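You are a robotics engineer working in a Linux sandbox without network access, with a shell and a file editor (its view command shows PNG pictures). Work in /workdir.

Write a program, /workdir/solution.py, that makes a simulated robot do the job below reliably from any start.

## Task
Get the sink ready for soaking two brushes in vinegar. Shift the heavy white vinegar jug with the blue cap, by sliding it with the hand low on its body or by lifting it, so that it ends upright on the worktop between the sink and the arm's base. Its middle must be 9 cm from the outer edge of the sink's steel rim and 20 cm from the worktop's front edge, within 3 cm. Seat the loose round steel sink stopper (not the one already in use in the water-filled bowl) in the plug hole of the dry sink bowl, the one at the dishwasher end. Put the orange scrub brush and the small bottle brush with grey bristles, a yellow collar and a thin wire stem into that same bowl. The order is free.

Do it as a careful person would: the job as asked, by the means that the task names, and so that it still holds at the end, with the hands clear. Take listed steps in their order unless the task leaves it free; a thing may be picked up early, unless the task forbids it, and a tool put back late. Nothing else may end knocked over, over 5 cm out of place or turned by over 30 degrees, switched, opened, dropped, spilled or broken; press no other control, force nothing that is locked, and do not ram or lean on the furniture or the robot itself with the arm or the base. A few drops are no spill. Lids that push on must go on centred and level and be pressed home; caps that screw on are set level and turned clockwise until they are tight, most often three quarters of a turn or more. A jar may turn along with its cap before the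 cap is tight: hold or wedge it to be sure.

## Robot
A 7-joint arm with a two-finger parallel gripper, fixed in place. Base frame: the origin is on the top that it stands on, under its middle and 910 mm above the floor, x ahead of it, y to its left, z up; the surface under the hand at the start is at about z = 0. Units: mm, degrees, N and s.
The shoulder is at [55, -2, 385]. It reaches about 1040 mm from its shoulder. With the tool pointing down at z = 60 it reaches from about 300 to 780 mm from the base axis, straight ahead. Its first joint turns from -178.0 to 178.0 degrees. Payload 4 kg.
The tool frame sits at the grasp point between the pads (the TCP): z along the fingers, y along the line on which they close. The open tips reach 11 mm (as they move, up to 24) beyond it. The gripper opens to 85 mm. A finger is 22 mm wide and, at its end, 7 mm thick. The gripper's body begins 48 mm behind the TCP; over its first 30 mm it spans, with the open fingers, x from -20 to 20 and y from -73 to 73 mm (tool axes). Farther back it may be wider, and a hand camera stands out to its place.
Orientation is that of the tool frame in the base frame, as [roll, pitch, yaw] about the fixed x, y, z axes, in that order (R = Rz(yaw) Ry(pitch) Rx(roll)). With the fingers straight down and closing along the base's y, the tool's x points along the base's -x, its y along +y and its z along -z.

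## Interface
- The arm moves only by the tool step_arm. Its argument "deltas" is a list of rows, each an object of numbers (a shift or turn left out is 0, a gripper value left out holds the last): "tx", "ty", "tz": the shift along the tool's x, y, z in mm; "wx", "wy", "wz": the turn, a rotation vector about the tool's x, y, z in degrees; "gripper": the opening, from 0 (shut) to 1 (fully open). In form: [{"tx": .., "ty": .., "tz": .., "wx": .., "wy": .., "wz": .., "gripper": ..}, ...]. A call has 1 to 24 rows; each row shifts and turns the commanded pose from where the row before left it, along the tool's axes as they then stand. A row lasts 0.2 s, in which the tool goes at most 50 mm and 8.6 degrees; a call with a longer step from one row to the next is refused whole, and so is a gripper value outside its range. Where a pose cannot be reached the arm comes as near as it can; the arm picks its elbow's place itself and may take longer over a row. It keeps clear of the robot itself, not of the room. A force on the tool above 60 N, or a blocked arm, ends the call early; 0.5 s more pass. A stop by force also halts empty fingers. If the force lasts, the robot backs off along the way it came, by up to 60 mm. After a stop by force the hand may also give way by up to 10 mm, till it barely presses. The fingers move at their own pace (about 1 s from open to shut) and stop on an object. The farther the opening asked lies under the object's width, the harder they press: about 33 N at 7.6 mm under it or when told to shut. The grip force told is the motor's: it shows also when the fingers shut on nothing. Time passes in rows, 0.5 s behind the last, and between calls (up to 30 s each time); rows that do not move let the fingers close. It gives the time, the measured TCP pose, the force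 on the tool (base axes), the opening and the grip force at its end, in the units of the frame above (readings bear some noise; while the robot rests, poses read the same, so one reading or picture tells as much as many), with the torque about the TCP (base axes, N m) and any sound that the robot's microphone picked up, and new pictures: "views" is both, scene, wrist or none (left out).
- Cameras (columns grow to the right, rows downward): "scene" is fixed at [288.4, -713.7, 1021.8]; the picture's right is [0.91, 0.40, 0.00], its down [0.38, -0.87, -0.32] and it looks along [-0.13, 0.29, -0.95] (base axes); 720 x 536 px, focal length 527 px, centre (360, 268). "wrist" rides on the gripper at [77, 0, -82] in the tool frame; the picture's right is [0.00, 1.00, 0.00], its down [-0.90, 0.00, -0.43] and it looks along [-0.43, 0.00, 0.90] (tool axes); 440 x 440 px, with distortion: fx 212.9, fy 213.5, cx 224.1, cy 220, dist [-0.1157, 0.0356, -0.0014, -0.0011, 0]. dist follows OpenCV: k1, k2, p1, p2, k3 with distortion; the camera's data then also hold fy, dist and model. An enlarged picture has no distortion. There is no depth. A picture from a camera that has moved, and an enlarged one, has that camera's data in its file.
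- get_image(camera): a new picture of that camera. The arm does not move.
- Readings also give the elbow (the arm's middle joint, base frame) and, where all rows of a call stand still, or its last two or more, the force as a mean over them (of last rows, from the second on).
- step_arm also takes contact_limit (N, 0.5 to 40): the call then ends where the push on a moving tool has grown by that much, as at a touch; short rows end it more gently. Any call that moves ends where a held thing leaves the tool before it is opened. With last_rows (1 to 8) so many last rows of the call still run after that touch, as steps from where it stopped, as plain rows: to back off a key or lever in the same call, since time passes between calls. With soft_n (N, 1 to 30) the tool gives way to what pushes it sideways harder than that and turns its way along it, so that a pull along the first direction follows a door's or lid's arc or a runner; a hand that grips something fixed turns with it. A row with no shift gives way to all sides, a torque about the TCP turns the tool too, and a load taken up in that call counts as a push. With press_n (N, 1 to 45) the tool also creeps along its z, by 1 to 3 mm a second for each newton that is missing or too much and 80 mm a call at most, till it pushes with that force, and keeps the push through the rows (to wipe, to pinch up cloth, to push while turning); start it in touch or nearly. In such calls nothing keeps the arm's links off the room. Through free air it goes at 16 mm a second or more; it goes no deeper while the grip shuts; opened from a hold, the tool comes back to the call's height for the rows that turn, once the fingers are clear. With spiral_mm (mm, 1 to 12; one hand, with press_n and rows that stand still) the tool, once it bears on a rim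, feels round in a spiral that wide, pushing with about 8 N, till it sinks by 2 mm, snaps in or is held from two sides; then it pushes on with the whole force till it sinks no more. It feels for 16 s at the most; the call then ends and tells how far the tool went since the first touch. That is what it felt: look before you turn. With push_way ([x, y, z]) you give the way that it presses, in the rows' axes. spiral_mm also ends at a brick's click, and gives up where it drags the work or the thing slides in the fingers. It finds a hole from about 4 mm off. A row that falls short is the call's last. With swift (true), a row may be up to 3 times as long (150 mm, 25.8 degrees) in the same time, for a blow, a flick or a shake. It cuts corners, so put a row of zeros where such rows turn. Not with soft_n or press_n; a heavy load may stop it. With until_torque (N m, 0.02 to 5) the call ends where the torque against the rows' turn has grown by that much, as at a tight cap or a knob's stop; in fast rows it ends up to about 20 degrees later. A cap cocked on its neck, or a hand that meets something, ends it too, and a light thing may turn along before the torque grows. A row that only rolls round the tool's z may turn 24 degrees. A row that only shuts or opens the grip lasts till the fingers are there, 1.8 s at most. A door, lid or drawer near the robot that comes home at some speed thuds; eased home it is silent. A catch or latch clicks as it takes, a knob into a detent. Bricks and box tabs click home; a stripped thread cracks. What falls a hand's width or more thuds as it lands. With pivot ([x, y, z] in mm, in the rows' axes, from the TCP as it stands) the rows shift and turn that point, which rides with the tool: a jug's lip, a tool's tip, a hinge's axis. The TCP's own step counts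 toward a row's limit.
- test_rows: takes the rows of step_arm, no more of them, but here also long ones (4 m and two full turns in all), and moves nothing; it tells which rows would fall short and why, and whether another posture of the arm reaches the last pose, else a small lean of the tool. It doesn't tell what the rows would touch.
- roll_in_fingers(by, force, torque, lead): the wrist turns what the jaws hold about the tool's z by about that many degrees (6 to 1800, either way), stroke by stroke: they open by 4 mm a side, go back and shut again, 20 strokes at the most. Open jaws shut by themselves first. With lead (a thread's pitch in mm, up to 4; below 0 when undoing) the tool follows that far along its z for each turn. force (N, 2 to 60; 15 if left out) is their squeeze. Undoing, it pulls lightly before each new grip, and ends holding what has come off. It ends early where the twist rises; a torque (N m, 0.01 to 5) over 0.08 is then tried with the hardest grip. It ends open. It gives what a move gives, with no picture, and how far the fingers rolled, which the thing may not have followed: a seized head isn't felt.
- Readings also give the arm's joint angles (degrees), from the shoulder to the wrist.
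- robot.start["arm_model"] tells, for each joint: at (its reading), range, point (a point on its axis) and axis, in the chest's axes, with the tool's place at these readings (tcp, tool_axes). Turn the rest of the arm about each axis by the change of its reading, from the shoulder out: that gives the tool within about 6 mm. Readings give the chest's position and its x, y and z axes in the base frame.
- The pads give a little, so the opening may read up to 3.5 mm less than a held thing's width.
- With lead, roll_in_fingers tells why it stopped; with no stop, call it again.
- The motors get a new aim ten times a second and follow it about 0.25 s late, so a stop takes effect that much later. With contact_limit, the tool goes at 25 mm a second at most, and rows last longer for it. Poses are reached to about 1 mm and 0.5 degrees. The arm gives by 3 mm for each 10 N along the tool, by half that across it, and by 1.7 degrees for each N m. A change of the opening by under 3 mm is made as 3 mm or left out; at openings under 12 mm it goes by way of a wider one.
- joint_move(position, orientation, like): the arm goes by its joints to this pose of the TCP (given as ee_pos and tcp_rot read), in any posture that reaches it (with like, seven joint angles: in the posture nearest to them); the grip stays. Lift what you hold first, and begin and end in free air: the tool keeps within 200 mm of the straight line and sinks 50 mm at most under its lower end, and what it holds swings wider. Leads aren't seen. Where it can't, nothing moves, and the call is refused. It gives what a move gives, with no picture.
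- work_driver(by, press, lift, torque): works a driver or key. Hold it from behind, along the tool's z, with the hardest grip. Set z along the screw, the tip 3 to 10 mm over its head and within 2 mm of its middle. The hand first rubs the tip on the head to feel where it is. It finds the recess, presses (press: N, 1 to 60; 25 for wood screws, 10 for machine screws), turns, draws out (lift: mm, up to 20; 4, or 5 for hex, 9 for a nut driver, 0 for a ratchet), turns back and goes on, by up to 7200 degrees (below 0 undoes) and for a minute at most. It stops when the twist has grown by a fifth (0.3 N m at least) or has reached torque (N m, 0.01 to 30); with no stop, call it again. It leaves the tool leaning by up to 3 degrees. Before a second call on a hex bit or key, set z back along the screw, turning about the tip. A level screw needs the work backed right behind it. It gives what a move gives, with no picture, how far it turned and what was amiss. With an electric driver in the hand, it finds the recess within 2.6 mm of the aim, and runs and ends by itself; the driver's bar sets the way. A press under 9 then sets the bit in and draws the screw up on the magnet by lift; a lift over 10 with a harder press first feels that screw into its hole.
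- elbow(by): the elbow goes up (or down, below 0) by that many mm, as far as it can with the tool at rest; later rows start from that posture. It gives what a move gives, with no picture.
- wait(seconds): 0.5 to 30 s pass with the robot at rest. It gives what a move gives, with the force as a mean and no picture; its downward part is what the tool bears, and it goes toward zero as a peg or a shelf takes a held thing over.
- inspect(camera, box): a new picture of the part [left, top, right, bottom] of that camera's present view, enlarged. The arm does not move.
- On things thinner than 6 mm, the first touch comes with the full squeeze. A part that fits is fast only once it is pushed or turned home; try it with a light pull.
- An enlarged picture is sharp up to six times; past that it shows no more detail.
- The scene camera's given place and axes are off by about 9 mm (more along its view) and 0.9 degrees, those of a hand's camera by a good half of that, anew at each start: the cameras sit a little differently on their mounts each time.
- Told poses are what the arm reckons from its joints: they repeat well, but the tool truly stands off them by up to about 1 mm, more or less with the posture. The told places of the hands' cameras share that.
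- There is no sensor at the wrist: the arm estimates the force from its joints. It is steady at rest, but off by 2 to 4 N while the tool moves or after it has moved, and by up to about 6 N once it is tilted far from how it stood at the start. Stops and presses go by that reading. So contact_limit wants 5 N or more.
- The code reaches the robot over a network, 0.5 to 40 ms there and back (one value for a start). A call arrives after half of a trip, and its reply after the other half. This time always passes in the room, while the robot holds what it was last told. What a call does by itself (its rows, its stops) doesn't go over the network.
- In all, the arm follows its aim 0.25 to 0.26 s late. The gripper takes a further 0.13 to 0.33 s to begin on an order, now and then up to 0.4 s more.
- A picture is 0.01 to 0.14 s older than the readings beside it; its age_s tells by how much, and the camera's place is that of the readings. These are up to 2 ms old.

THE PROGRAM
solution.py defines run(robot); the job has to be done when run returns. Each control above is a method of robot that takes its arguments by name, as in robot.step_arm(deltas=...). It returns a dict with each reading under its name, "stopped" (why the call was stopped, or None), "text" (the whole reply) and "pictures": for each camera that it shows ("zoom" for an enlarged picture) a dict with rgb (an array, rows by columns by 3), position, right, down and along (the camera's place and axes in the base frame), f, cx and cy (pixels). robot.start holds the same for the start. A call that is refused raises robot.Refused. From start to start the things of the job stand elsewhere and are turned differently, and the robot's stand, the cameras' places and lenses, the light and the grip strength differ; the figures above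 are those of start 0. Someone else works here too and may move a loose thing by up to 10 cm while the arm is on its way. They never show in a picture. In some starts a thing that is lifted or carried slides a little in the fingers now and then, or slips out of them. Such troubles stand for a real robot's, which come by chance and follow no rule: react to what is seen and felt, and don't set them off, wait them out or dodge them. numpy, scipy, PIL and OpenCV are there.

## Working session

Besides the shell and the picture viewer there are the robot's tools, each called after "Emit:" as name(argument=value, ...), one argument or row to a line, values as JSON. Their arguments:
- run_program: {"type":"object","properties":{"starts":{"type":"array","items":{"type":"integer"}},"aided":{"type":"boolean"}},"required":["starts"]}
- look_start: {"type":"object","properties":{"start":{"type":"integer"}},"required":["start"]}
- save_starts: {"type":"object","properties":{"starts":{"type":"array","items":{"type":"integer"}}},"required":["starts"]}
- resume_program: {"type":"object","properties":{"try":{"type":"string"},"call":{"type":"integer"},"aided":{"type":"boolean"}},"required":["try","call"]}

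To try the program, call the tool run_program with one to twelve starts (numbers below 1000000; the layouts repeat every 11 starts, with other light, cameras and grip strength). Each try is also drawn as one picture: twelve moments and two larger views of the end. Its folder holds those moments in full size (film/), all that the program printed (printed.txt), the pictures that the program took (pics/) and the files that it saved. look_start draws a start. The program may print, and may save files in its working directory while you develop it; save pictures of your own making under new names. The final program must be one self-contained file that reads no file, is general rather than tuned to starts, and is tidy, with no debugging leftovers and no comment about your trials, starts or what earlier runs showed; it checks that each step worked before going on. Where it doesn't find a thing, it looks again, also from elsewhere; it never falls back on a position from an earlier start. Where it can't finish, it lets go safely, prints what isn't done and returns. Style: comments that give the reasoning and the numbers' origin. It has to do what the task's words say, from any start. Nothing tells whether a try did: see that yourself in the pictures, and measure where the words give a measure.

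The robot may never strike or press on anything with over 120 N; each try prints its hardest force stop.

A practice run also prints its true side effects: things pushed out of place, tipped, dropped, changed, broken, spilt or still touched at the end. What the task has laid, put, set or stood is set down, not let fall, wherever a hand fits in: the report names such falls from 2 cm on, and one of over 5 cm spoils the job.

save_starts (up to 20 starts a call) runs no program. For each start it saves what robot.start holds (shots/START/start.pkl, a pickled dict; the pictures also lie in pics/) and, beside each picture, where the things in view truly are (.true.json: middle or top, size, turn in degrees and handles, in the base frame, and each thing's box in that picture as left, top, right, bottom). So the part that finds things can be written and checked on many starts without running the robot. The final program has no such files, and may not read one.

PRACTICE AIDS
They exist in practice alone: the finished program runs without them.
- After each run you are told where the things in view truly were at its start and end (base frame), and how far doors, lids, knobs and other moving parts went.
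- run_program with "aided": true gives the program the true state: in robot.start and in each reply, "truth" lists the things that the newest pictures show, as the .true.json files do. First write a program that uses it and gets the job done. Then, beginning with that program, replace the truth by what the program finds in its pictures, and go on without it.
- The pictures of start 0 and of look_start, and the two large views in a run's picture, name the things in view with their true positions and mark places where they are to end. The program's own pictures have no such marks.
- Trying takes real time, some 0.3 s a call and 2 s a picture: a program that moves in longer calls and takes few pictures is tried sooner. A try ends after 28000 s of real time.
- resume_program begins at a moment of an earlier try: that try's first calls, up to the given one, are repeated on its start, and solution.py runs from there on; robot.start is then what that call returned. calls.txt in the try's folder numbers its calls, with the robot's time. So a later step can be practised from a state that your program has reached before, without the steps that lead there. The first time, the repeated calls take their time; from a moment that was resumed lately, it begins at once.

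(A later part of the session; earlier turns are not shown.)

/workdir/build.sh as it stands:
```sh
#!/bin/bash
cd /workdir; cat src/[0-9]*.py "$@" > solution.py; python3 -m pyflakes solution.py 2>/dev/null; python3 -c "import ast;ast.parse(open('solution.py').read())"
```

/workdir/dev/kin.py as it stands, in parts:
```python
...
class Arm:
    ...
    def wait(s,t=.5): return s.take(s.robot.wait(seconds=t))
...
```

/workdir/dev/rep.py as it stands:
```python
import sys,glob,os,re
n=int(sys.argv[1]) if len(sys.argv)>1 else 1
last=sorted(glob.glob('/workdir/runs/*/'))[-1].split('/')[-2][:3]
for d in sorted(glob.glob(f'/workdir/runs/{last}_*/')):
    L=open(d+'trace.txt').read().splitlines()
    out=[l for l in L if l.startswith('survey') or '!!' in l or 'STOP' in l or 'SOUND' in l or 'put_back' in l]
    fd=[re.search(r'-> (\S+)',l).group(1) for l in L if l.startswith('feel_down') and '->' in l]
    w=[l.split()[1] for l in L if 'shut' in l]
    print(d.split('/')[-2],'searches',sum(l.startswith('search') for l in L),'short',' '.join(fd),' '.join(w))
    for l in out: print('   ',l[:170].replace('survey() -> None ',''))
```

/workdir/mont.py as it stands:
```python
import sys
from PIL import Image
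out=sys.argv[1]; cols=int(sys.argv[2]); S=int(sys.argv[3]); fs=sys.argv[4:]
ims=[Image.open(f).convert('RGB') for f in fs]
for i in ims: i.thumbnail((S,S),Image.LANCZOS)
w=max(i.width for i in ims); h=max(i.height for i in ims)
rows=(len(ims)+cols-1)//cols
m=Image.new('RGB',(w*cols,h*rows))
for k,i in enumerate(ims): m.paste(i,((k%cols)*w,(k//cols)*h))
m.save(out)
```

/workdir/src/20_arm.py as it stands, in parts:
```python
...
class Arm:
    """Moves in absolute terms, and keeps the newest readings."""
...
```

Emit:
run_program(
  starts=[12,13,14,15,16,17,18,19],
)

```text
start 12: the program ran to its end; ended at 262 s after 126 calls; force stops 0; side effects: none; picture: runs/019_start12/film.png
truly, at the start (base frame, mm): cleaning vinegar jug middle [168.0, -270.0, 157.0], turned 136.0 degrees; sink-side worktop top [293.0, -364.0, 0.0], turned 135.0 degrees; sink stopper middle [179.0, -548.0, 14.0], turned -39.0 degrees; right plug hole top [416.0, -650.0, -176.0], turned 135.0 degrees; bottle brush middle [45.0, -542.0, 15.0], turned 126.0 degrees; right sink bowl top [411.0, -672.0, -159.0], turned 135.0 degrees; scrub brush middle [25.0, -584.0, 27.0], turned 135.0 degrees; vinegar jug cap middle [180.0, -288.0, 309.0], turned 136.0 degrees; big plastic cup middle [280.0, -175.0, 142.0], turned 180.0 degrees; big plastic cup middle [280.0, -175.0, 122.0], turned 112.0 degrees; big plastic cup middle [280.0, -175.0, 103.0], turned 135.0 degrees; crumpled plastic wrap middle [101.0, -476.0, 19.0]; rinse aid cap middle [-36.0, -573.0, 121.0], turned 135.0 degrees; dish brush middle [11.0, -680.0, 123.0], turned -45.0 degrees; rinse aid bottle middle [-36.0, -573.0, 72.0], turned 135.0 degrees; golf ball middle [8.0, -617.0, 39.0], turned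 135.0 degrees
truly, at the end (base frame, mm): cleaning vinegar jug middle [276.0, -360.0, 157.0], turned 136.0 degrees; sink stopper middle [417.0, -650.0, -162.0], turned -39.0 degrees; right plug hole top [416.0, -650.0, -176.0], turned 135.0 degrees; bottle brush middle [447.0, -653.0, -149.0], turned 125.0 degrees; right sink bowl top [411.0, -672.0, -159.0], turned 135.0 degrees; scrub brush middle [485.0, -567.0, -150.0], turned -46.0 degrees; vinegar jug cap middle [289.0, -378.0, 309.0], turned 136.0 degrees; big plastic cup middle [280.0, -175.0, 142.0], turned 180.0 degrees; big plastic cup middle [280.0, -175.0, 122.0], turned 112.0 degrees; big plastic cup middle [280.0, -175.0, 103.0], turned 135.0 degrees
truly, parts that move: pull-down spray head slides from 0 (shut) to 60 (open) mm: -0 at the start, -0 to -0 on the way, -0 at the end; soap dispenser pump slides from 0 (shut) to 14 (open) mm: -0 at the start, -0 to -0 on the way, -0 at the end; tap heat collar turns from 0 (shut) to 60 (open) degrees: 0 at the start, 0 to 0 on the way, 0 at the end; tap lever turns from 0 (shut) to 40 (open) degrees: 0 at the start, 0 to 0 on the way, 0 at the end; tap spout turns from 0 (shut) to -75 (open) degrees: 0 at the start, 0 to 0 on the way, 0 at the end
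All is in place.

start 13: the program ran to its end; ended at 264 s after 125 calls; force stops 0; side effects: none; picture: runs/019_start13/film.png
truly, at the start (base frame, mm): cleaning vinegar jug middle [168.0, -270.0, 157.0], turned 136.0 degrees; sink-side worktop top [293.0, -364.0, 0.0], turned 135.0 degrees; sink stopper middle [201.0, -530.0, 14.0], turned -153.0 degrees; right plug hole top [416.0, -650.0, -176.0], turned 135.0 degrees; bottle brush middle [45.0, -542.0, 15.0], turned 126.0 degrees; right sink bowl top [411.0, -672.0, -159.0], turned 135.0 degrees; scrub brush middle [25.0, -584.0, 27.0], turned 135.0 degrees; big plastic cup middle [280.0, -175.0, 142.0], turned 180.0 degrees; vinegar jug cap middle [180.0, -288.0, 309.0], turned 136.0 degrees; big plastic cup middle [280.0, -175.0, 122.0], turned 112.0 degrees; big plastic cup middle [280.0, -175.0, 103.0], turned 135.0 degrees; pull-down spray head middle [401.0, -726.0, 198.0], slid to -0.0 (shut 0.0, open 60.0)
truly, at the end (base frame, mm): cleaning vinegar jug middle [281.0, -365.0, 157.0], turned 137.0 degrees; sink stopper middle [417.0, -649.0, -162.0], turned -158.0 degrees; right plug hole top [416.0, -650.0, -176.0], turned 135.0 degrees; bottle brush middle [446.0, -650.0, -149.0], turned 125.0 degrees; right sink bowl top [411.0, -672.0, -159.0], turned 135.0 degrees; scrub brush middle [486.0, -566.0, -150.0], turned -47.0 degrees; vinegar jug cap middle [294.0, -383.0, 309.0], turned 137.0 degrees; big plastic cup middle [280.0, -175.0, 142.0], turned 180.0 degrees; big plastic cup middle [280.0, -175.0, 122.0], turned 112.0 degrees; big plastic cup middle [280.0, -175.0, 103.0], turned 135.0 degrees
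truly, parts that move: pull-down spray head slides from 0 (shut) to 60 (open) mm: -0 at the start, -0 to -0 on the way, -0 at the end; soap dispenser pump slides from 0 (shut) to 14 (open) mm: -0 at the start, -0 to -0 on the way, -0 at the end
All is in place.

start 14: the program ran to its end; ended at 287 s after 144 calls; force stops 0; side effects: none; picture: runs/019_start14/film.png
truly, at the start (base frame, mm): cleaning vinegar jug middle [169.0, -321.0, 157.0], turned 31.0 degrees; sink-side worktop top [293.0, -364.0, 0.0], turned 135.0 degrees; sink stopper middle [139.0, -603.0, 14.0], turned 135.0 degrees; right plug hole top [416.0, -650.0, -176.0], turned 135.0 degrees; bottle brush middle [45.0, -542.0, 15.0], turned 126.0 degrees; right sink bowl top [411.0, -672.0, -159.0], turned 135.0 degrees; scrub brush middle [25.0, -584.0, 27.0], turned 135.0 degrees; vinegar jug cap middle [149.0, -328.0, 309.0], turned 31.0 degrees; rinse aid cap middle [-36.0, -573.0, 121.0], turned 135.0 degrees; dish brush middle [11.0, -680.0, 123.0], turned -45.0 degrees; rinse aid bottle middle [-36.0, -573.0, 72.0], turned 135.0 degrees; spray bottle trigger middle [-278.0, -236.0, 225.0], turned to -0.0 degrees (shut 0.0, open 20.0); golf ball middle [8.0, -617.0, 39.0], turned 135.0 degrees; crumpled plastic wrap middle [101.0, -476.0, 19.0]; sink caddy middle [-5.0, -610.0, 48.0], turned 135.0 degrees; straw brush middle [33.0, -721.0, 89.0], turned -47.0 degrees
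truly, at the end (base frame, mm): cleaning vinegar jug middle [295.0, -365.0, 157.0], turned 31.0 degrees; sink stopper middle [417.0, -650.0, -162.0], turned 158.0 degrees; right plug hole top [416.0, -650.0, -176.0], turned 135.0 degrees; bottle brush middle [457.0, -599.0, -146.0], turned 134.0 degrees; right sink bowl top [411.0, -672.0, -159.0], turned 135.0 degrees; scrub brush middle [487.0, -566.0, -150.0], turned -47.0 degrees; vinegar jug cap middle [275.0, -373.0, 309.0], turned 31.0 degrees; big plastic cup middle [280.0, -175.0, 142.0], turned 180.0 degrees; big plastic cup middle [280.0, -175.0, 122.0], turned 112.0 degrees; big plastic cup middle [280.0, -175.0, 103.0], turned 135.0 degrees
truly, parts that move: spray bottle trigger turns from 0 (shut) to 20 (open) degrees: -0 at the start, -0 to -0 on the way, -0 at the end; pull-down spray head slides from 0 (shut) to 60 (open) mm: -0 at the start, -0 to -0 on the way, -0 at the end; soap dispenser pump slides from 0 (shut) to 14 (open) mm: -0 at the start, -0 to -0 on the way, -0 at the end; tap heat collar turns from 0 (shut) to 60 (open) degrees: 0 at the start, 0 to 0 on the way, 0 at the end; tap lever turns from 0 (shut) to 40 (open) degrees: 0 at the start, 0 to 0 on the way, 0 at the end; tap spout turns from 0 (shut) to -75 (open) degrees: 0 at the start, 0 to 0 on the way, 0 at the end
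The bottle brush: there is no clear way.
All is in place.

start 15: the program ran to its end; ended at 265 s after 129 calls; force stops 0; side effects: none; picture: runs/019_start15/film.png
truly, at the start (base frame, mm): cleaning vinegar jug middle [135.0, -292.0, 157.0], turned 130.0 degrees; sink-side worktop top [293.0, -364.0, 0.0], turned 135.0 degrees; sink stopper middle [194.0, -522.0, 14.0], turned 37.0 degrees; right plug hole top [416.0, -650.0, -176.0], turned 135.0 degrees; bottle brush middle [45.0, -542.0, 15.0], turned 126.0 degrees; right sink bowl top [411.0, -672.0, -159.0], turned 135.0 degrees; scrub brush middle [25.0, -584.0, 27.0], turned 135.0 degrees; rinse aid cap middle [-36.0, -573.0, 121.0], turned 135.0 degrees; vinegar jug cap middle [145.0, -311.0, 309.0], turned 130.0 degrees; rinse aid bottle middle [-36.0, -573.0, 72.0], turned 135.0 degrees; dish brush middle [11.0, -680.0, 123.0], turned -45.0 degrees; golf ball middle [8.0, -617.0, 39.0], turned 135.0 degrees; crumpled plastic wrap middle [101.0, -476.0, 19.0]; sink caddy middle [-5.0, -610.0, 48.0], turned 135.0 degrees; caddy drip tray middle [-4.0, -608.0, 2.0], turned 135.0 degrees; straw brush middle [33.0, -721.0, 89.0], turned -47.0 degrees
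truly, at the end (base frame, mm): cleaning vinegar jug middle [278.0, -360.0, 157.0], turned 130.0 degrees; sink stopper middle [415.0, -651.0, -162.0], turned 5.0 degrees; right plug hole top [416.0, -650.0, -176.0], turned 135.0 degrees; bottle brush middle [433.0, -645.0, -149.0], turned 126.0 degrees; right sink bowl top [411.0, -672.0, -159.0], turned 135.0 degrees; scrub brush middle [485.0, -567.0, -150.0], turned -47.0 degrees; vinegar jug cap middle [288.0, -379.0, 309.0], turned 130.0 degrees; big plastic cup middle [280.0, -175.0, 142.0], turned 180.0 degrees; big plastic cup middle [280.0, -175.0, 122.0], turned 112.0 degrees; big plastic cup middle [280.0, -175.0, 103.0], turned 135.0 degrees
truly, parts that move: pull-down spray head slides from 0 (shut) to 60 (open) mm: -0 at the start, -0 to -0 on the way, -0 at the end; soap dispenser pump slides from 0 (shut) to 14 (open) mm: -0 at the start, -0 to -0 on the way, -0 at the end; tap heat collar turns from 0 (shut) to 60 (open) degrees: 0 at the start, 0 to 0 on the way, 0 at the end; tap lever turns from 0 (shut) to 40 (open) degrees: 0 at the start, 0 to 0 on the way, 0 at the end; tap spout turns from 0 (shut) to -75 (open) degrees: 0 at the start, 0 to 0 on the way, 0 at the end
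All is in place.

start 16: the program ran to its end; ended at 340 s after 172 calls; force stops 0; side effects: none; picture: runs/019_start16/film.png
truly, at the start (base frame, mm): cleaning vinegar jug middle [146.0, -312.0, 157.0], turned 24.0 degrees; sink-side worktop top [293.0, -364.0, 0.0], turned 135.0 degrees; sink stopper middle [174.0, -543.0, 14.0], turned -38.0 degrees; right plug hole top [416.0, -650.0, -176.0], turned 135.0 degrees; bottle brush middle [45.0, -542.0, 15.0], turned 126.0 degrees; right sink bowl top [411.0, -672.0, -159.0], turned 135.0 degrees; scrub brush middle [25.0, -584.0, 27.0], turned 135.0 degrees; vinegar jug cap middle [125.0, -317.0, 309.0], turned 24.0 degrees; rinse aid cap middle [-36.0, -573.0, 121.0], turned 135.0 degrees; rinse aid bottle middle [-36.0, -573.0, 72.0], turned 135.0 degrees; dish brush middle [11.0, -680.0, 123.0], turned -45.0 degrees; crumpled plastic wrap middle [101.0, -476.0, 19.0]; golf ball middle [8.0, -617.0, 39.0], turned 135.0 degrees; sink caddy middle [-5.0, -610.0, 48.0], turned 135.0 degrees; straw brush middle [33.0, -721.0, 89.0], turned -47.0 degrees; caddy drip tray middle [-4.0, -608.0, 2.0], turned 135.0 degrees
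truly, at the end (base frame, mm): cleaning vinegar jug middle [294.0, -364.0, 157.0], turned 27.0 degrees; sink stopper middle [415.0, -649.0, -162.0], turned -57.0 degrees; right plug hole top [416.0, -650.0, -176.0], turned 135.0 degrees; bottle brush middle [454.0, -588.0, -146.0], turned 130.0 degrees; right sink bowl top [411.0, -672.0, -159.0], turned 135.0 degrees; scrub brush middle [483.0, -564.0, -150.0], turned -47.0 degrees; vinegar jug cap middle [273.0, -370.0, 309.0], turned 27.0 degrees; big plastic cup middle [280.0, -175.0, 142.0], turned 180.0 degrees; big plastic cup middle [280.0, -175.0, 122.0], turned 112.0 degrees; big plastic cup middle [280.0, -175.0, 103.0], turned 135.0 degrees
truly, parts that move: pull-down spray head slides from 0 (shut) to 60 (open) mm: -0 at the start, -0 to -0 on the way, -0 at the end; soap dispenser pump slides from 0 (shut) to 14 (open) mm: -0 at the start, -0 to -0 on the way, -0 at the end; tap heat collar turns from 0 (shut) to 60 (open) degrees: 0 at the start, 0 to 0 on the way, 0 at the end; tap lever turns from 0 (shut) to 40 (open) degrees: 0 at the start, 0 to 0 on the way, 0 at the end; tap spout turns from 0 (shut) to -75 (open) degrees: 0 at the start, 0 to 0 on the way, 0 at the end
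All is in place.

start 17: the program ran to its end; ended at 267 s after 128 calls; force stops 0; side effects: none; picture: runs/019_start17/film.png
truly, at the start (base frame, mm): cleaning vinegar jug middle [148.0, -310.0, 157.0], turned -44.0 degrees; sink-side worktop top [293.0, -364.0, 0.0], turned 135.0 degrees; sink stopper middle [187.0, -531.0, 14.0], turned 81.0 degrees; right plug hole top [416.0, -650.0, -176.0], turned 135.0 degrees; bottle brush middle [45.0, -542.0, 15.0], turned 126.0 degrees; right sink bowl top [411.0, -672.0, -159.0], turned 135.0 degrees; scrub brush middle [25.0, -584.0, 27.0], turned 135.0 degrees; vinegar jug cap middle [135.0, -292.0, 309.0], turned -44.0 degrees; rinse aid cap middle [-36.0, -573.0, 121.0], turned 135.0 degrees; dish brush middle [11.0, -680.0, 123.0], turned -45.0 degrees; rinse aid bottle middle [-36.0, -573.0, 72.0], turned 135.0 degrees; golf ball middle [8.0, -617.0, 39.0], turned 135.0 degrees; crumpled plastic wrap middle [101.0, -476.0, 19.0]; straw brush middle [33.0, -721.0, 89.0], turned -47.0 degrees; sink caddy middle [-5.0, -610.0, 48.0], turned 135.0 degrees; spout brush middle [69.0, -731.0, 106.0], turned -47.0 degrees
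truly, at the end (base frame, mm): cleaning vinegar jug middle [289.0, -378.0, 157.0], turned -43.0 degrees; sink stopper middle [418.0, -649.0, -162.0], turned 65.0 degrees; right plug hole top [416.0, -650.0, -176.0], turned 135.0 degrees; bottle brush middle [453.0, -586.0, -146.0], turned 120.0 degrees; right sink bowl top [411.0, -672.0, -159.0], turned 135.0 degrees; scrub brush middle [534.0, -615.0, -149.0], turned -48.0 degrees; vinegar jug cap middle [276.0, -360.0, 309.0], turned -43.0 degrees; big plastic cup middle [280.0, -175.0, 142.0], turned 180.0 degrees; big plastic cup middle [280.0, -175.0, 122.0], turned 112.0 degrees; big plastic cup middle [280.0, -175.0, 103.0], turned 135.0 degrees
truly, parts that move: pull-down spray head slides from 0 (shut) to 60 (open) mm: -0 at the start, -0 to -0 on the way, -0 at the end; soap dispenser pump slides from 0 (shut) to 14 (open) mm: -0 at the start, -0 to -0 on the way, -0 at the end; tap heat collar turns from 0 (shut) to 60 (open) degrees: 0 at the start, 0 to 0 on the way, 0 at the end; tap lever turns from 0 (shut) to 40 (open) degrees: 0 at the start, 0 to 0 on the way, 0 at the end; tap spout turns from 0 (shut) to -75 (open) degrees: 0 at the start, 0 to 0 on the way, 0 at the end; spray bottle trigger turns from 0 (shut) to 20 (open) degrees: -0 at the start, -0 to -0 on the way, -0 at the end
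All is in place.

start 18: the program ran to its end; ended at 257 s after 126 calls; force stops 0; side effects: none; picture: runs/019_start18/film.png
truly, at the start (base frame, mm): cleaning vinegar jug middle [131.0, -311.0, 157.0], turned 138.0 degrees; sink-side worktop top [293.0, -364.0, 0.0], turned 135.0 degrees; sink stopper middle [139.0, -603.0, 14.0], turned 135.0 degrees; right plug hole top [416.0, -650.0, -176.0], turned 135.0 degrees; bottle brush middle [45.0, -542.0, 15.0], turned 126.0 degrees; right sink bowl top [411.0, -672.0, -159.0], turned 135.0 degrees; scrub brush middle [25.0, -584.0, 27.0], turned 135.0 degrees; vinegar jug cap middle [144.0, -328.0, 309.0], turned 138.0 degrees; big plastic cup middle [280.0, -175.0, 142.0], turned 180.0 degrees; big plastic cup middle [280.0, -175.0, 122.0], turned 112.0 degrees; crumpled plastic wrap middle [101.0, -476.0, 19.0]; big plastic cup middle [280.0, -175.0, 103.0], turned 135.0 degrees; rinse aid cap middle [-36.0, -573.0, 121.0], turned 135.0 degrees; dish brush middle [11.0, -680.0, 123.0], turned -45.0 degrees; pull-down spray head middle [401.0, -726.0, 198.0], slid to -0.0 (shut 0.0, open 60.0); rinse aid bottle middle [-36.0, -573.0, 72.0], turned 135.0 degrees
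truly, at the end (base frame, mm): cleaning vinegar jug middle [281.0, -364.0, 157.0], turned 140.0 degrees; sink stopper middle [417.0, -651.0, -162.0], turned 155.0 degrees; right plug hole top [416.0, -650.0, -176.0], turned 135.0 degrees; bottle brush middle [432.0, -646.0, -149.0], turned 126.0 degrees; right sink bowl top [411.0, -672.0, -159.0], turned 135.0 degrees; scrub brush middle [487.0, -568.0, -150.0], turned -48.0 degrees; vinegar jug cap middle [295.0, -381.0, 309.0], turned 140.0 degrees; big plastic cup middle [280.0, -175.0, 142.0], turned 180.0 degrees; big plastic cup middle [280.0, -175.0, 122.0], turned 112.0 degrees; big plastic cup middle [280.0, -175.0, 103.0], turned 135.0 degrees
truly, parts that move: pull-down spray head slides from 0 (shut) to 60 (open) mm: -0 at the start, -0 to -0 on the way, -0 at the end; soap dispenser pump slides from 0 (shut) to 14 (open) mm: -0 at the start, -0 to -0 on the way, -0 at the end; tap heat collar turns from 0 (shut) to 60 (open) degrees: 0 at the start, 0 to 0 on the way, 0 at the end; tap spout turns from 0 (shut) to -75 (open) degrees: 0 at the start, 0 to 0 on the way, 0 at the end
All is in place.

start 19: the program ran to its end; ended at 256 s after 126 calls; force stops 0; side effects: none; picture: runs/019_start19/film.png
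truly, at the start (base frame, mm): cleaning vinegar jug middle [154.0, -299.0, 157.0], turned 133.0 degrees; sink-side worktop top [293.0, -364.0, 0.0], turned 135.0 degrees; sink stopper middle [139.0, -603.0, 14.0], turned 135.0 degrees; right plug hole top [416.0, -650.0, -176.0], turned 135.0 degrees; bottle brush middle [45.0, -542.0, 15.0], turned 126.0 degrees; right sink bowl top [411.0, -672.0, -159.0], turned 135.0 degrees; scrub brush middle [25.0, -584.0, 27.0], turned 135.0 degrees; spray bottle trigger middle [-278.0, -236.0, 225.0], turned to -0.0 degrees (shut 0.0, open 20.0); vinegar jug cap middle [165.0, -318.0, 309.0], turned 133.0 degrees; rinse aid cap middle [-36.0, -573.0, 121.0], turned 135.0 degrees; rinse aid bottle middle [-36.0, -573.0, 72.0], turned 135.0 degrees; spray bottle middle [-304.0, -262.0, 135.0], turned -135.0 degrees; dish brush middle [11.0, -680.0, 123.0], turned -45.0 degrees; golf ball middle [8.0, -617.0, 39.0], turned 135.0 degrees; sink caddy middle [-5.0, -610.0, 48.0], turned 135.0 degrees; crumpled plastic wrap middle [101.0, -476.0, 19.0]
truly, at the end (base frame, mm): cleaning vinegar jug middle [285.0, -365.0, 157.0], turned 134.0 degrees; sink stopper middle [417.0, -651.0, -162.0], turned 155.0 degrees; right plug hole top [416.0, -650.0, -176.0], turned 135.0 degrees; bottle brush middle [460.0, -600.0, -146.0], turned 136.0 degrees; right sink bowl top [411.0, -672.0, -159.0], turned 135.0 degrees; scrub brush middle [486.0, -567.0, -150.0], turned -47.0 degrees; vinegar jug cap middle [297.0, -383.0, 309.0], turned 134.0 degrees; big plastic cup middle [280.0, -175.0, 142.0], turned 180.0 degrees; big plastic cup middle [280.0, -175.0, 122.0], turned 112.0 degrees; big plastic cup middle [280.0, -175.0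, 103.0], turned 135.0 degrees
truly, parts that move: spray bottle trigger turns from 0 (shut) to 20 (open) degrees: -0 at the start, -0 to -0 on the way, -0 at the end; pull-down spray head slides from 0 (shut) to 60 (open) mm: -0 at the start, -0 to -0 on the way, -0 at the end; soap dispenser pump slides from 0 (shut) to 14 (open) mm: -0 at the start, -0 to -0 on the way, -0 at the end; tap heat collar turns from 0 (shut) to 60 (open) degrees: 0 at the start, 0 to 0 on the way, 0 at the end; tap lever turns from 0 (shut) to 40 (open) degrees: 0 at the start, 0 to 0 on the way, 0 at the end; tap spout turns from 0 (shut) to -75 (open) degrees: 0 at the start, 0 to 0 on the way, 0 at the end
All is in place.
```

```bash
cd /workdir; python3 dev/rep.py
```

```text
019_start12 searches 8 short -0.3 3.6 2.5 1.4 0.1 8.6 -0.3 0.1 w16.8 w22.8 w6.9 w45.2
    goal [462.5 -62.1   0. ] hole [ 754.  -165.5 -159. ] mount [-0.2 -0.2 -0.8 -1.6  2.7 -9.8] cpu16
      STOP t209.0 [ 790.6 -109.7 -122.9] w6.9 q[-56.  95.   2.  29.  -1.  41.  -4.] stopped in row 13: the arm was blocked (upper arm on somethi
019_start13 searches 8 short -0.2 -0.0 1.3 1.5 0.7 -1.2 0.4 0.6 w16.3 w22.8 w6.8 w45.1
    goal [461.6 -59.5   0. ] hole [ 753.  -164.1 -159. ] mount [ 0.2  0.  -1.2 -1.5  0.7 -0.5] cpu16
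019_start14 searches 9 short -0.3 6.3 -0.7 1.6 -0.2 -0.5 -0.3 -2.6 -0.1 0.3 w16.3 w22.7 w6.7 w6.7 w45.6
    goal [461.6 -60.4   0. ] hole [ 753.2 -165.3 -159. ] mount [ -0.   -0.4  -0.8   8.2   7.  -11.5] cpu17
    put_back([ 412.2 -351.1   27.3]) -> None  cpu0
019_start15 searches 8 short -0.8 -0.2 4.8 1.4 0.3 -3.5 -0.9 0.2 w16.9 w22.7 w6.8 w45.7
    goal [461.1 -62.3   0. ] hole [ 752.5 -166.7 -159. ] mount [ 0.8  0.1  0.2 -1.6  4.4 15. ] cpu14
019_start16 searches 9 short -0.2 3.2 -5.1 -2.8 -2.4 0.1 0.1 -3.0 0.1 0.2 w16.4 w25.2 w24.8 w6.6 w45.5
    goal [461.4 -61.3   0. ] hole [ 754.1 -166.4 -159. ] mount [ 0.  -0.2  0.   6.3  4.7  6.5] cpu16
019_start17 searches 8 short -1.3 -1.3 2.8 0.2 -1.0 -3.9 -0.2 0.1 w16.8 w22.8 w6.7 w45.6
    goal [461.8 -60.6   0. ] hole [ 751.1 -163.2 -159. ] mount [ 0.5  0.2 -0.1 -4.4  7.5  5.6] cpu17
019_start18 searches 8 short -1.1 -0.4 7.3 0.6 -0.5 -3.6 -0.4 0.6 w16.4 w22.6 w6.6 w45.6
    goal [461.9 -61.1   0. ] hole [ 752.3 -164.6 -159. ] mount [ 0.3  0.5 -0.8  1.9  1.5  0.5] cpu15
019_start19 searches 8 short -0.8 0.3 1.1 2.4 -0.0 6.5 0.4 0.4 w16.4 w22.8 w6.8 w45.2
    goal [462.4 -59.    0. ] hole [ 754.2 -164.5 -159. ] mount [0.3 0.3 0.1 3.5 0.4 1. ] cpu15
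```

```bash
cd /workdir; for s in 12 14 16; do echo == $s; cut -c1-220 runs/019_start$s/trace.txt | tail -n +3; done; grep -n "blocked" runs/019_start12/calls.txt | cut -c1-600
```

```text
== 12
survey() -> None goal [462.5 -62.1   0. ] hole [ 754.  -165.5 -159. ] mount [-0.2 -0.2 -0.8 -1.6  2.7 -9.8] cpu16
search(sink stopper) -> ([ 513.4 -260.6   14. ], 0.0)  cpu0
plan(sink stopper) -> (hand(-57,18,-0), [ 746.  -163.8 -136.8], hand(-57,18,-0))  cpu0
take_aim(sink stopper) -> ([ 514.3 -261.4   14. ], 0.0)  cpu3
feel_down([ 506.3 -259.7   39.2]) -> -0.3 F[ 0.9 -0.5  0.8] w28.0 el[ 300. -191.  623.] cpu0
  shut w16.8 at [ 506.9 -259.9   39.7]
feel_down([ 746.  -163.8 -136.8]) -> 3.6 F[-2.4 -1.3  1.7] w16.8 el[444. -84. 388.] cpu0
search(scrub brush) -> ([ 477.6 -397.3   10. ], 134.8)  cpu0
plan(scrub brush) -> (hand(135,10,6), [ 690.7  -55.5 -130.3], hand(-45,10,-0))  cpu0
take_aim(scrub brush) -> ([ 479.  -396.3   26.6], 134.7)  cpu1
feel_down([ 482.3 -394.3   45.1]) -> 2.5 F[ 0.7 -0.1 -0.1] w36.0 el[ 345. -205.  542.] cpu0
  shut w22.8 at [ 482.2 -394.9   48.2]
feel_down([ 690.7  -55.5 -130.3]) -> 1.4 F[ 1.2 -1.1  0.5] w22.8 el[454. -32. 430.] cpu0
search(scrub brush) -> ([ 700.6  -57.1 -149. ], -46.9)  cpu0
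search(bottle brush) -> ([ 405.4 -351.8   12. ], -52.3)  cpu0
plan(bottle brush) -> (hand(-52,14,-6), [ 779.9 -107.1 -131.5], hand(-60,14,-0))  cpu2
take_aim(bottle brush) -> ([ 405.7 -351.    12. ], -53.1)  cpu0
feel_down([ 412.  -350.2   27.4]) -> 0.1 F[1.3 0.9 0.1] w16.8 el[ 251. -238.  619.] cpu0
  shut w6.9 at [ 411.6 -349.4   27.4]
  STOP t209.0 [ 790.6 -109.7 -122.9] w6.9 q[-56.  95.   2.  29.  -1.  41.  -4.] stopped in row 13: the arm was blocked (upper arm on somethi
feel_down([ 779.9 -107.1 -131.5]) -> 8.6 F[ 1.1  0.4 -0.3] w6.9 el[453. -41. 349.] cpu0
search(bottle brush) -> ([ 767.8 -143.3 -147. ], -54.5)  cpu0
search(vinegar jug) -> ([331.1 -77.3 317. ], 128.0)  cpu0
take_aim(vinegar jug) -> ([331.3 -77.  317. ], 128.0)  cpu0
feel_down([331.3 -77.  314.2]) -> -0.3 F[0.4 0.4 0.6] w70.4 el[ 88.  14. 802.] cpu0
  shut w45.2 at [330.9 -77.1 314.4]
feel_down([473.7 -62.6 314.4]) -> 0.1 F[-1.1 -1.7 -2.7] w45.2 el[200. -10. 771.] cpu0
search(vinegar jug) -> ([471.2 -63.5 317. ], 128.0)  cpu0
== 14
survey() -> None goal [461.6 -60.4   0. ] hole [ 753.2 -165.3 -159. ] mount [ -0.   -0.4  -0.8   8.2   7.  -11.5] cpu17
search(sink stopper) -> ([ 524.7 -327.2   14. ], 0.0)  cpu0
plan(sink stopper) -> (hand(-77,18,-0), [ 745.2 -163.6 -136.8], hand(-57,18,-0))  cpu0
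take_aim(sink stopper) -> ([ 523.8 -328.7   14. ], 0.0)  cpu1
feel_down([ 516.9 -324.4   39.2]) -> -0.3 F[-1.4 -0.1  0.7] w27.5 el[ 312. -189.  610.] cpu0
  shut w16.3 at [ 517.3 -324.8   39.6]
feel_down([ 745.2 -163.6 -136.8]) -> 6.3 F[-0.8  0.6  0.8] w16.0 el[444. -84. 391.] cpu0
search(scrub brush) -> ([ 478.2 -398.    10. ], 134.9)  cpu0
plan(scrub brush) -> (hand(135,10,6), [ 690.4  -55.1 -130.3], hand(-45,10,-0))  cpu0
take_aim(scrub brush) -> ([ 479.8 -394.5   28.8], 135.0)  cpu0
feel_down([ 483.1 -392.5   47.3]) -> -0.7 F[-0.6  2.3  0.4] w36.5 el[ 345. -204.  542.] cpu0
  shut w22.7 at [ 484.  -393.1   48. ]
feel_down([ 690.4  -55.1 -130.3]) -> 1.6 F[0.1 0.8 0.9] w22.7 el[454. -33. 430.] cpu0
search(scrub brush) -> ([ 701.   -55.2 -149. ], -47.4)  cpu0
search(bottle brush) -> ([ 404.9 -351.3   12. ], -52.6)  cpu0
plan(bottle brush) -> (hand(-53,14,-6), [ 779.4 -107.  -131.5], hand(-60,14,-0))  cpu1
take_aim(bottle brush) -> ([ 405.4 -351.4   12. ], -53.1)  cpu0
feel_down([ 411.7 -350.7   27.4]) -> -0.2 F[-0.4  0.4  1.9] w16.8 el[ 252. -237.  619.] cpu0
  shut w6.7 at [ 412.2 -351.1   27.3]
feel_down([ 412.2 -351.1   27.3]) -> -0.5 F[-0.9  2.3  5.3] w6.7 el[ 257. -234.  619.] cpu0
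put_back([ 412.2 -351.1   27.3]) -> None  cpu0
search(bottle brush) -> ([ 403.5 -352.4   12. ], -51.4)  cpu0
plan(bottle brush) -> (hand(-51,14,-6), [ 749.7  -95.3 -131.5], hand(-45,14,-0))  cpu1
take_aim(bottle brush) -> ([ 401.5 -352.7   12. ], -52.1)  cpu0
feel_down([ 407.8 -351.8   27.4]) -> -0.3 F[-1.3  2.1  1.4] w16.8 el[ 249. -239.  619.] cpu0
  shut w6.7 at [ 408.3 -351.    27.3]
feel_down([ 749.7  -95.3 -131.5]) -> -2.6 F[ 0.6 -0.6  1.7] w6.7 el[453. -51. 383.] cpu0
search(bottle brush) -> ([ 738.3 -100.6 -147. ], -46.0)  cpu0
search(vinegar jug) -> ([ 336.2 -128.   317. ], 24.0)  cpu0
take_aim(vinegar jug) -> ([ 336.4 -127.7  317. ], 28.0)  cpu0
feel_down([ 336.4 -127.7  314.2]) -> -0.1 F[-0.1  0.8  1.1] w70.4 el[108.  -1. 798.] cpu0
  shut w45.6 at [ 336.7 -127.4  314.2]
feel_down([458.6 -70.7 314.2]) -> 0.3 F[-2.1  1.5  2.4] w45.6 el[191.  -7. 775.] cpu0
search(vinegar jug) -> ([457.  -70.7 317. ], 28.0)  cpu0
== 16
survey() -> None goal [461.4 -61.3   0. ] hole [ 754.1 -166.4 -159. ] mount [ 0.  -0.2  0.   6.3  4.7  6.5] cpu16
search(sink stopper) -> ([ 507.6 -262.5   14. ], 0.0)  cpu0
plan(sink stopper) -> (hand(-42,18,-0), [ 746.1 -164.7 -136.8], hand(-57,18,-0))  cpu0
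take_aim(sink stopper) -> ([ 508.4 -262.2   14. ], 0.0)  cpu2
feel_down([ 500.2 -262.6   39.2]) -> -0.2 F[-1.7 -0.7 -0.8] w28.3 el[ 283. -211.  618.] cpu0
  shut w16.4 at [ 500.4 -262.4   39.9]
feel_down([ 746.1 -164.7 -136.8]) -> 3.2 F[-1.6  0.4 -0.1] w16.1 el[444. -83. 387.] cpu0
search(scrub brush) -> ([ 477.3 -398.8   10. ], 133.8)  cpu0
plan(scrub brush) -> (hand(134,10,6), [ 691.3  -56.2 -130.3], hand(-45,10,-0))  cpu0
take_aim(scrub brush) -> ([ 478.2 -394.7   28.2], 134.0)  cpu1
feel_down([ 481.5 -392.8   46.7]) -> -5.1 F[ 0.8  0.4 -0.1] w36.0 el[ 350. -199.  540.] cpu0
  shut w25.2 at [ 481.8 -391.8   42.1]
feel_down([ 691.3  -56.2 -130.3]) -> -2.8 F[-0.2  0.1 -0.7] w0.0 el[454. -34. 425.] cpu0
search(scrub brush) -> ([ 484.4 -396.6   10. ], 134.7)  cpu3
plan(scrub brush) -> (hand(135,10,6), [ 691.3  -56.2 -130.3], hand(-45,10,-0))  cpu0
take_aim(scrub brush) -> ([ 484.7 -393.    27.6], 134.5)  cpu1
feel_down([ 488.  -391.1   46.1]) -> -2.4 F[0.  1.  1.2] w36.0 el[ 349. -201.  539.] cpu0
  shut w24.8 at [ 487.4 -390.7   44.7]
feel_down([ 691.3  -56.2 -130.3]) -> 0.1 F[-0.8  0.2  2. ] w22.0 el[454. -34. 429.] cpu0
search(scrub brush) -> ([ 697.5  -56.2 -149. ], -48.3)  cpu0
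search(bottle brush) -> ([ 406.2 -351.5   12. ], -53.3)  cpu0
plan(bottle brush) -> (hand(-53,14,-6), [ 740.6  -96.4 -131.5], hand(-45,14,-0))  cpu0
take_aim(bottle brush) -> ([ 406.9 -351.9   12. ], -54.0)  cpu0
feel_down([ 413.3 -351.2   27.4]) -> 0.1 F[-1.8 -0.9  0.2] w16.8 el[ 256. -235.  618.] cpu0
  shut w6.6 at [ 413.2 -351.5   27.4]
feel_down([ 740.6  -96.4 -131.5]) -> -3.0 F[-0.1 -1.1  0.7] w6.6 el[453. -52. 390.] cpu0
search(bottle brush) -> ([ 728.4  -95.2 -147. ], -50.8)  cpu0
search(vinegar jug) -> ([ 313.3 -137.4  317. ], 20.0)  cpu0
take_aim(vinegar jug) -> ([ 312.8 -137.5  317. ], 20.0)  cpu0
feel_down([ 312.8 -137.5  314.2]) -> 0.1 F[-0.2 -0.1 -0.2] w70.0 el[ 89.  -4. 800.] cpu0
  shut w45.5 at [ 313.4 -136.3  315.5]
feel_down([457.8 -71.  315.5]) -> 0.2 F[-0.9 -0.9 -7.8] w45.5 el[184. -28. 775.] cpu0
search(vinegar jug) -> ([455.1 -71.3 317. ], 24.0)  cpu0
```

```bash
cd /workdir; sed -n 55,80p runs/019_start16/calls.txt | cut -c1-330; ls runs/019_start16/pics | grep png | tr '\n' ' '
```

```text
55 110.5 s inspect
56 112.7 s joint_move
57 114.4 s joint_move
58 114.5 s inspect
59 116.9 s joint_move
60 116.9 s inspect
61 118.3 s step_arm
62 123.3 s joint_move
63 128.1 s joint_move
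64 128.1 s inspect
65 130.1 s joint_move
66 130.1 s inspect
67 132.4 s step_arm
68 135.3 s step_arm
69 138.3 s step_arm
70 143.8 s step_arm
71 146.0 s step_arm
72 150.9 s joint_move
73 155.6 s joint_move
74 159.9 s step_arm
75 161.5 s step_arm
76 164.4 s step_arm
77 165.9 s step_arm
78 167.7 s step_arm
79 169.3 s joint_move
80 169.3 s inspect
000_scene.png 000_wrist.png 006_zoom.png 007_zoom.png 008_zoom.png 011_zoom.png 013_zoom.png 016_zoom.png 020_zoom.png 022_zoom.png 026_zoom.png 031_zoom.png 035_zoom.png 037_zoom.png 041_zoom.png 045_zoom.png 050_zoom.png 070_zoom.png 073_zoom.png 076_zoom.png 081_zoom.png 084_zoom.png 102_zoom.png 104_zoom.png 108_zoom.png 117_zoom.png 120_zoom.png 123_zoom.png 127_zoom.png 129_zoom.png 131_zoom.png 136_zoom.png 138_zoom.png 155_zoom.png 158_zoom.png 160_zoom.png 165_zoom.png 167_zoom.png 184_zoom.png 189_zoom.png 192_zoom.png 206_zoom.png 
```

```bash
cd /workdir; cat > dev/slip.py <<'EOF'


def run(robot):
    def show(r): print(r["text"][:700].replace("\n"," | "), r["stopped"]); return r
    arm=Arm(robot)
    show(robot.step_arm(deltas=[{"gripper":0.0}],views="wrist"))
    show(robot.step_arm(deltas=[{"tz":-11.25}]*8,views="both"))
    show(robot.wait(seconds=1))
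EOF
./build.sh dev/slip.py
```

```text
(no output)
```

Emit:
resume_program(
  try="019_start16",
  call=69,
)

```text
start 16: the program ran to its end; ended at 148 s after 3 calls; force stops 0; side effects: none; picture: runs/020_start16/film.png
truly, at the start (base frame, mm): cleaning vinegar jug middle [146.0, -312.0, 157.0], turned 24.0 degrees; sink-side worktop top [293.0, -364.0, 0.0], turned 135.0 degrees; sink stopper middle [174.0, -543.0, 14.0], turned -38.0 degrees; right plug hole top [416.0, -650.0, -176.0], turned 135.0 degrees; bottle brush middle [45.0, -542.0, 15.0], turned 126.0 degrees; right sink bowl top [411.0, -672.0, -159.0], turned 135.0 degrees; scrub brush middle [25.0, -584.0, 27.0], turned 135.0 degrees; vinegar jug cap middle [125.0, -317.0, 309.0], turned 24.0 degrees; rinse aid cap middle [-36.0, -573.0, 121.0], turned 135.0 degrees; rinse aid bottle middle [-36.0, -573.0, 72.0], turned 135.0 degrees; dish brush middle [11.0, -680.0, 123.0], turned -45.0 degrees; crumpled plastic wrap middle [101.0, -476.0, 19.0]; golf ball middle [8.0, -617.0, 39.0], turned 135.0 degrees; sink caddy middle [-5.0, -610.0, 48.0], turned 135.0 degrees; straw brush middle [33.0, -721.0, 89.0], turned -47.0 degrees; caddy drip tray middle [-4.0, -608.0, 2.0], turned 135.0 degrees
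truly, at the end (base frame, mm): cleaning vinegar jug middle [146.0, -312.0, 157.0], turned 24.0 degrees; sink-side worktop top [293.0, -364.0, 0.0], turned 135.0 degrees; sink stopper middle [415.0, -649.0, -162.0], turned -57.0 degrees; right plug hole top [416.0, -650.0, -176.0], turned 135.0 degrees; bottle brush middle [45.0, -542.0, 15.0], turned 126.0 degrees; right sink bowl top [411.0, -672.0, -159.0], turned 135.0 degrees; scrub brush middle [28.0, -588.0, 27.0], turned 136.0 degrees; dish brush middle [6.0, -681.0, 123.0], turned -47.0 degrees; golf ball middle [6.0, -618.0, 39.0], turned 134.0 degrees; plastic cleaning pick middle [38.0, -666.0, 20.0], turned 125.0 degrees; rinse aid cap middle [-37.0, -573.0, 121.0], turned 133.0 degrees; straw brush middle [25.0, -721.0, 87.0], turned -48.0 degrees; tea infuser middle [29.0, -672.0, 24.0], turned 43.0 degrees; sink caddy middle [-8.0, -610.0, 48.0], turned 133.0 degrees; soap dispenser pump middle [134.0, -738.0, 62.0], slid to -0.0 (shut 0.0, open 14.0); rinse aid bottle middle [-37.0, -573.0, 72.0], turned 133.0 degrees
truly, parts that move: pull-down spray head slides from 0 (shut) to 60 (open) mm: -0 at the start, -0 to -0 on the way, -0 at the end; soap dispenser pump slides from 0 (shut) to 14 (open) mm: -0 at the start, -0 to -0 on the way, -0 at the end; tap heat collar turns from 0 (shut) to 60 (open) degrees: 0 at the start, 0 to 0 on the way, 0 at the end; tap lever turns from 0 (shut) to 40 (open) degrees: 0 at the start, 0 to 0 on the way, 0 at the end
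clock: 143.8 | ee_pos: [63.6, -617.8, 42.3] | tcp_rot: [-173.8, -10.0, 133.4] | ft_force: [3.3, -0.4, 1.0] | mean force: [3.03, -0.4, 0.72] | torque: [0.04, 0.11, 0.33] | grip_width: 25.2 | gripper_force: 39.8 | joint angles: [-82.5, 68.2, 4.3, 60.3, 8.5, 56.0, -146.9] | elbow: [106.2, -388.1, 541.1] | joints allow a turn about the tool's z of: [60.0, -350.0] | chest position: [0.0, -0.0, 384.6] | chest axes: [[1.0, 0.0, 0.0], [0.0, 1.0, 0.0], [0.0, 0.0, 1.0]] None
clock: 146.0 | ee_pos: [80.7, -623.0, 129.3] | tcp_rot: [-173.7, -10.1, 132.6] | ft_force: [0.6, -0.8, 0.0] | torque: [-0.05, 0.09, -0.08] | grip_width: 0.0 | gripper_force: 30.9 | joint angles: [-80.5, 61.5, 5.5, 57.6, 6.8, 65.6, -146.5] | elbow: [115.9, -365.9, 585.2] | joints allow a turn about the tool's z of: [50.0, -350.0] | chest position: [0.0, -0.0, 384.6] | chest axes: [[1.0, 0.0, 0.0], [0.0, 1.0, 0.0], [0.0, 0.0, 1.0]] None
clock: 147.6 | ee_pos: [80.8, -623.0, 129.4] | tcp_rot: [-173.7, -10.1, 132.6] | ft_force: [0.5, -0.7, 0.0] | mean force: [0.58, -0.73, -0.01] | torque: [-0.07, 0.09, -0.07] | grip_width: 0.0 | gripper_force: 30.1 | joint angles: [-80.5, 61.6, 5.5, 57.5, 6.8, 65.7, -146.5] | elbow: [115.9, -365.9, 585.2] | chest position: [0.0, -0.0, 384.6] | chest axes: [[1.0, 0.0, 0.0], [0.0, 1.0, 0.0], [0.0, 0.0, 1.0]] None
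```

```bash
cd /workdir; ls runs/020_start16/pics | grep png; python3 mont.py pics/m.png 3 520 runs/019_start16/pics/084_zoom.png runs/020_start16/pics/*wrist.png
```

```text
090_wrist.png
091_scene.png
091_wrist.png
```

View /workdir/pics/m.png

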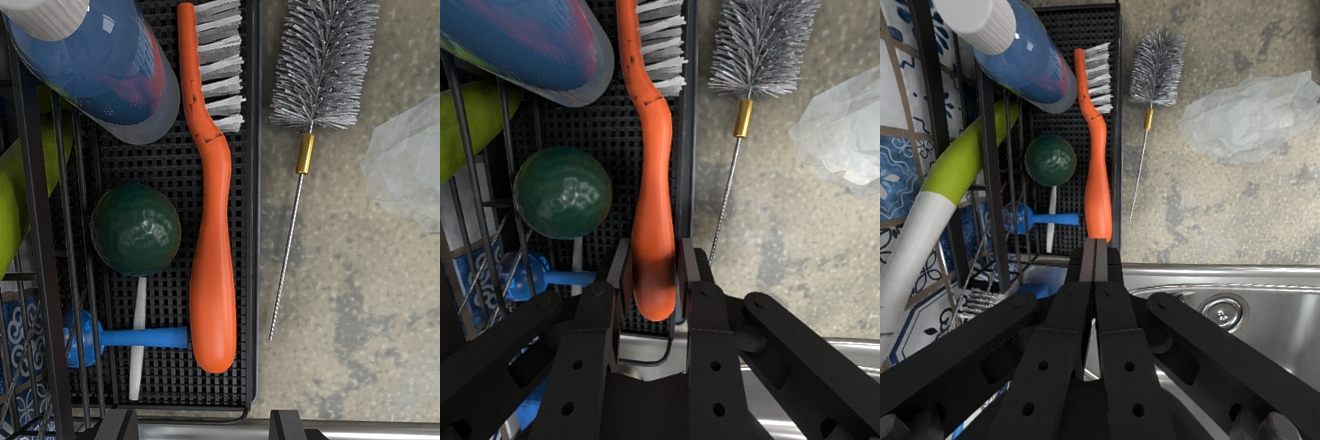

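```bash
cd /workdir; cat dev/t11.py
```

```text
from tools import *
class R: pass
r=R(); r.start=start(3); j=Job(r); j.room=Room(np.array([416,-650,-159.]),-45.); j.pilot=Pilot(j.arm,j.room); j.room.jug=K(337,-126,317)
exec(open('dbg.py').read().split('def _trace')[0])
Z=zooms('/workdir/runs/014_start3'); m=np.array([.68,.13,.09,-.4,7.5,-9.8])
v1=View(Z[15],m); v2=View(zooms('/workdir/runs/013_start3')[-1],m); v3=View(Z[21],m)
for th,pt,way,v in [(SCRUB_BRUSH,K(475,-396,10),134,v1),(BOTTLE_BRUSH,K(405,-350,13),-54,v2),(BOTTLE_BRUSH,K(405,-350,13),-54,v3),(SCRUB_BRUSH,K(450,-250,10),-40,v1)]:
    j.view_of=lambda *a:v
    t=time.time(); pl=j.free_places(th); rr=j.plan(th,pt,way,pl); print(_fmt(rr),len(pl),round(time.time()-t,1), [(round(g[0],1),)+g[1:] for g in itertools.islice(j.grips(th,pt,way),4)])
H=j.room.hole
for pt in (K(524,-328,14),K(506,-232,14),K(700,-100,-145),K(820,-250,-145)):
    t=time.time()
    try: print(_fmt(j.plan(STOPPER,pt,bearing(pt),[(H-3*UP,w,0.) for w in bearing(H)+np.arange(-135,136,15)])),round(time.time()-t,1))
    except Trouble as e: print(e,round(time.time()-t,1))
```

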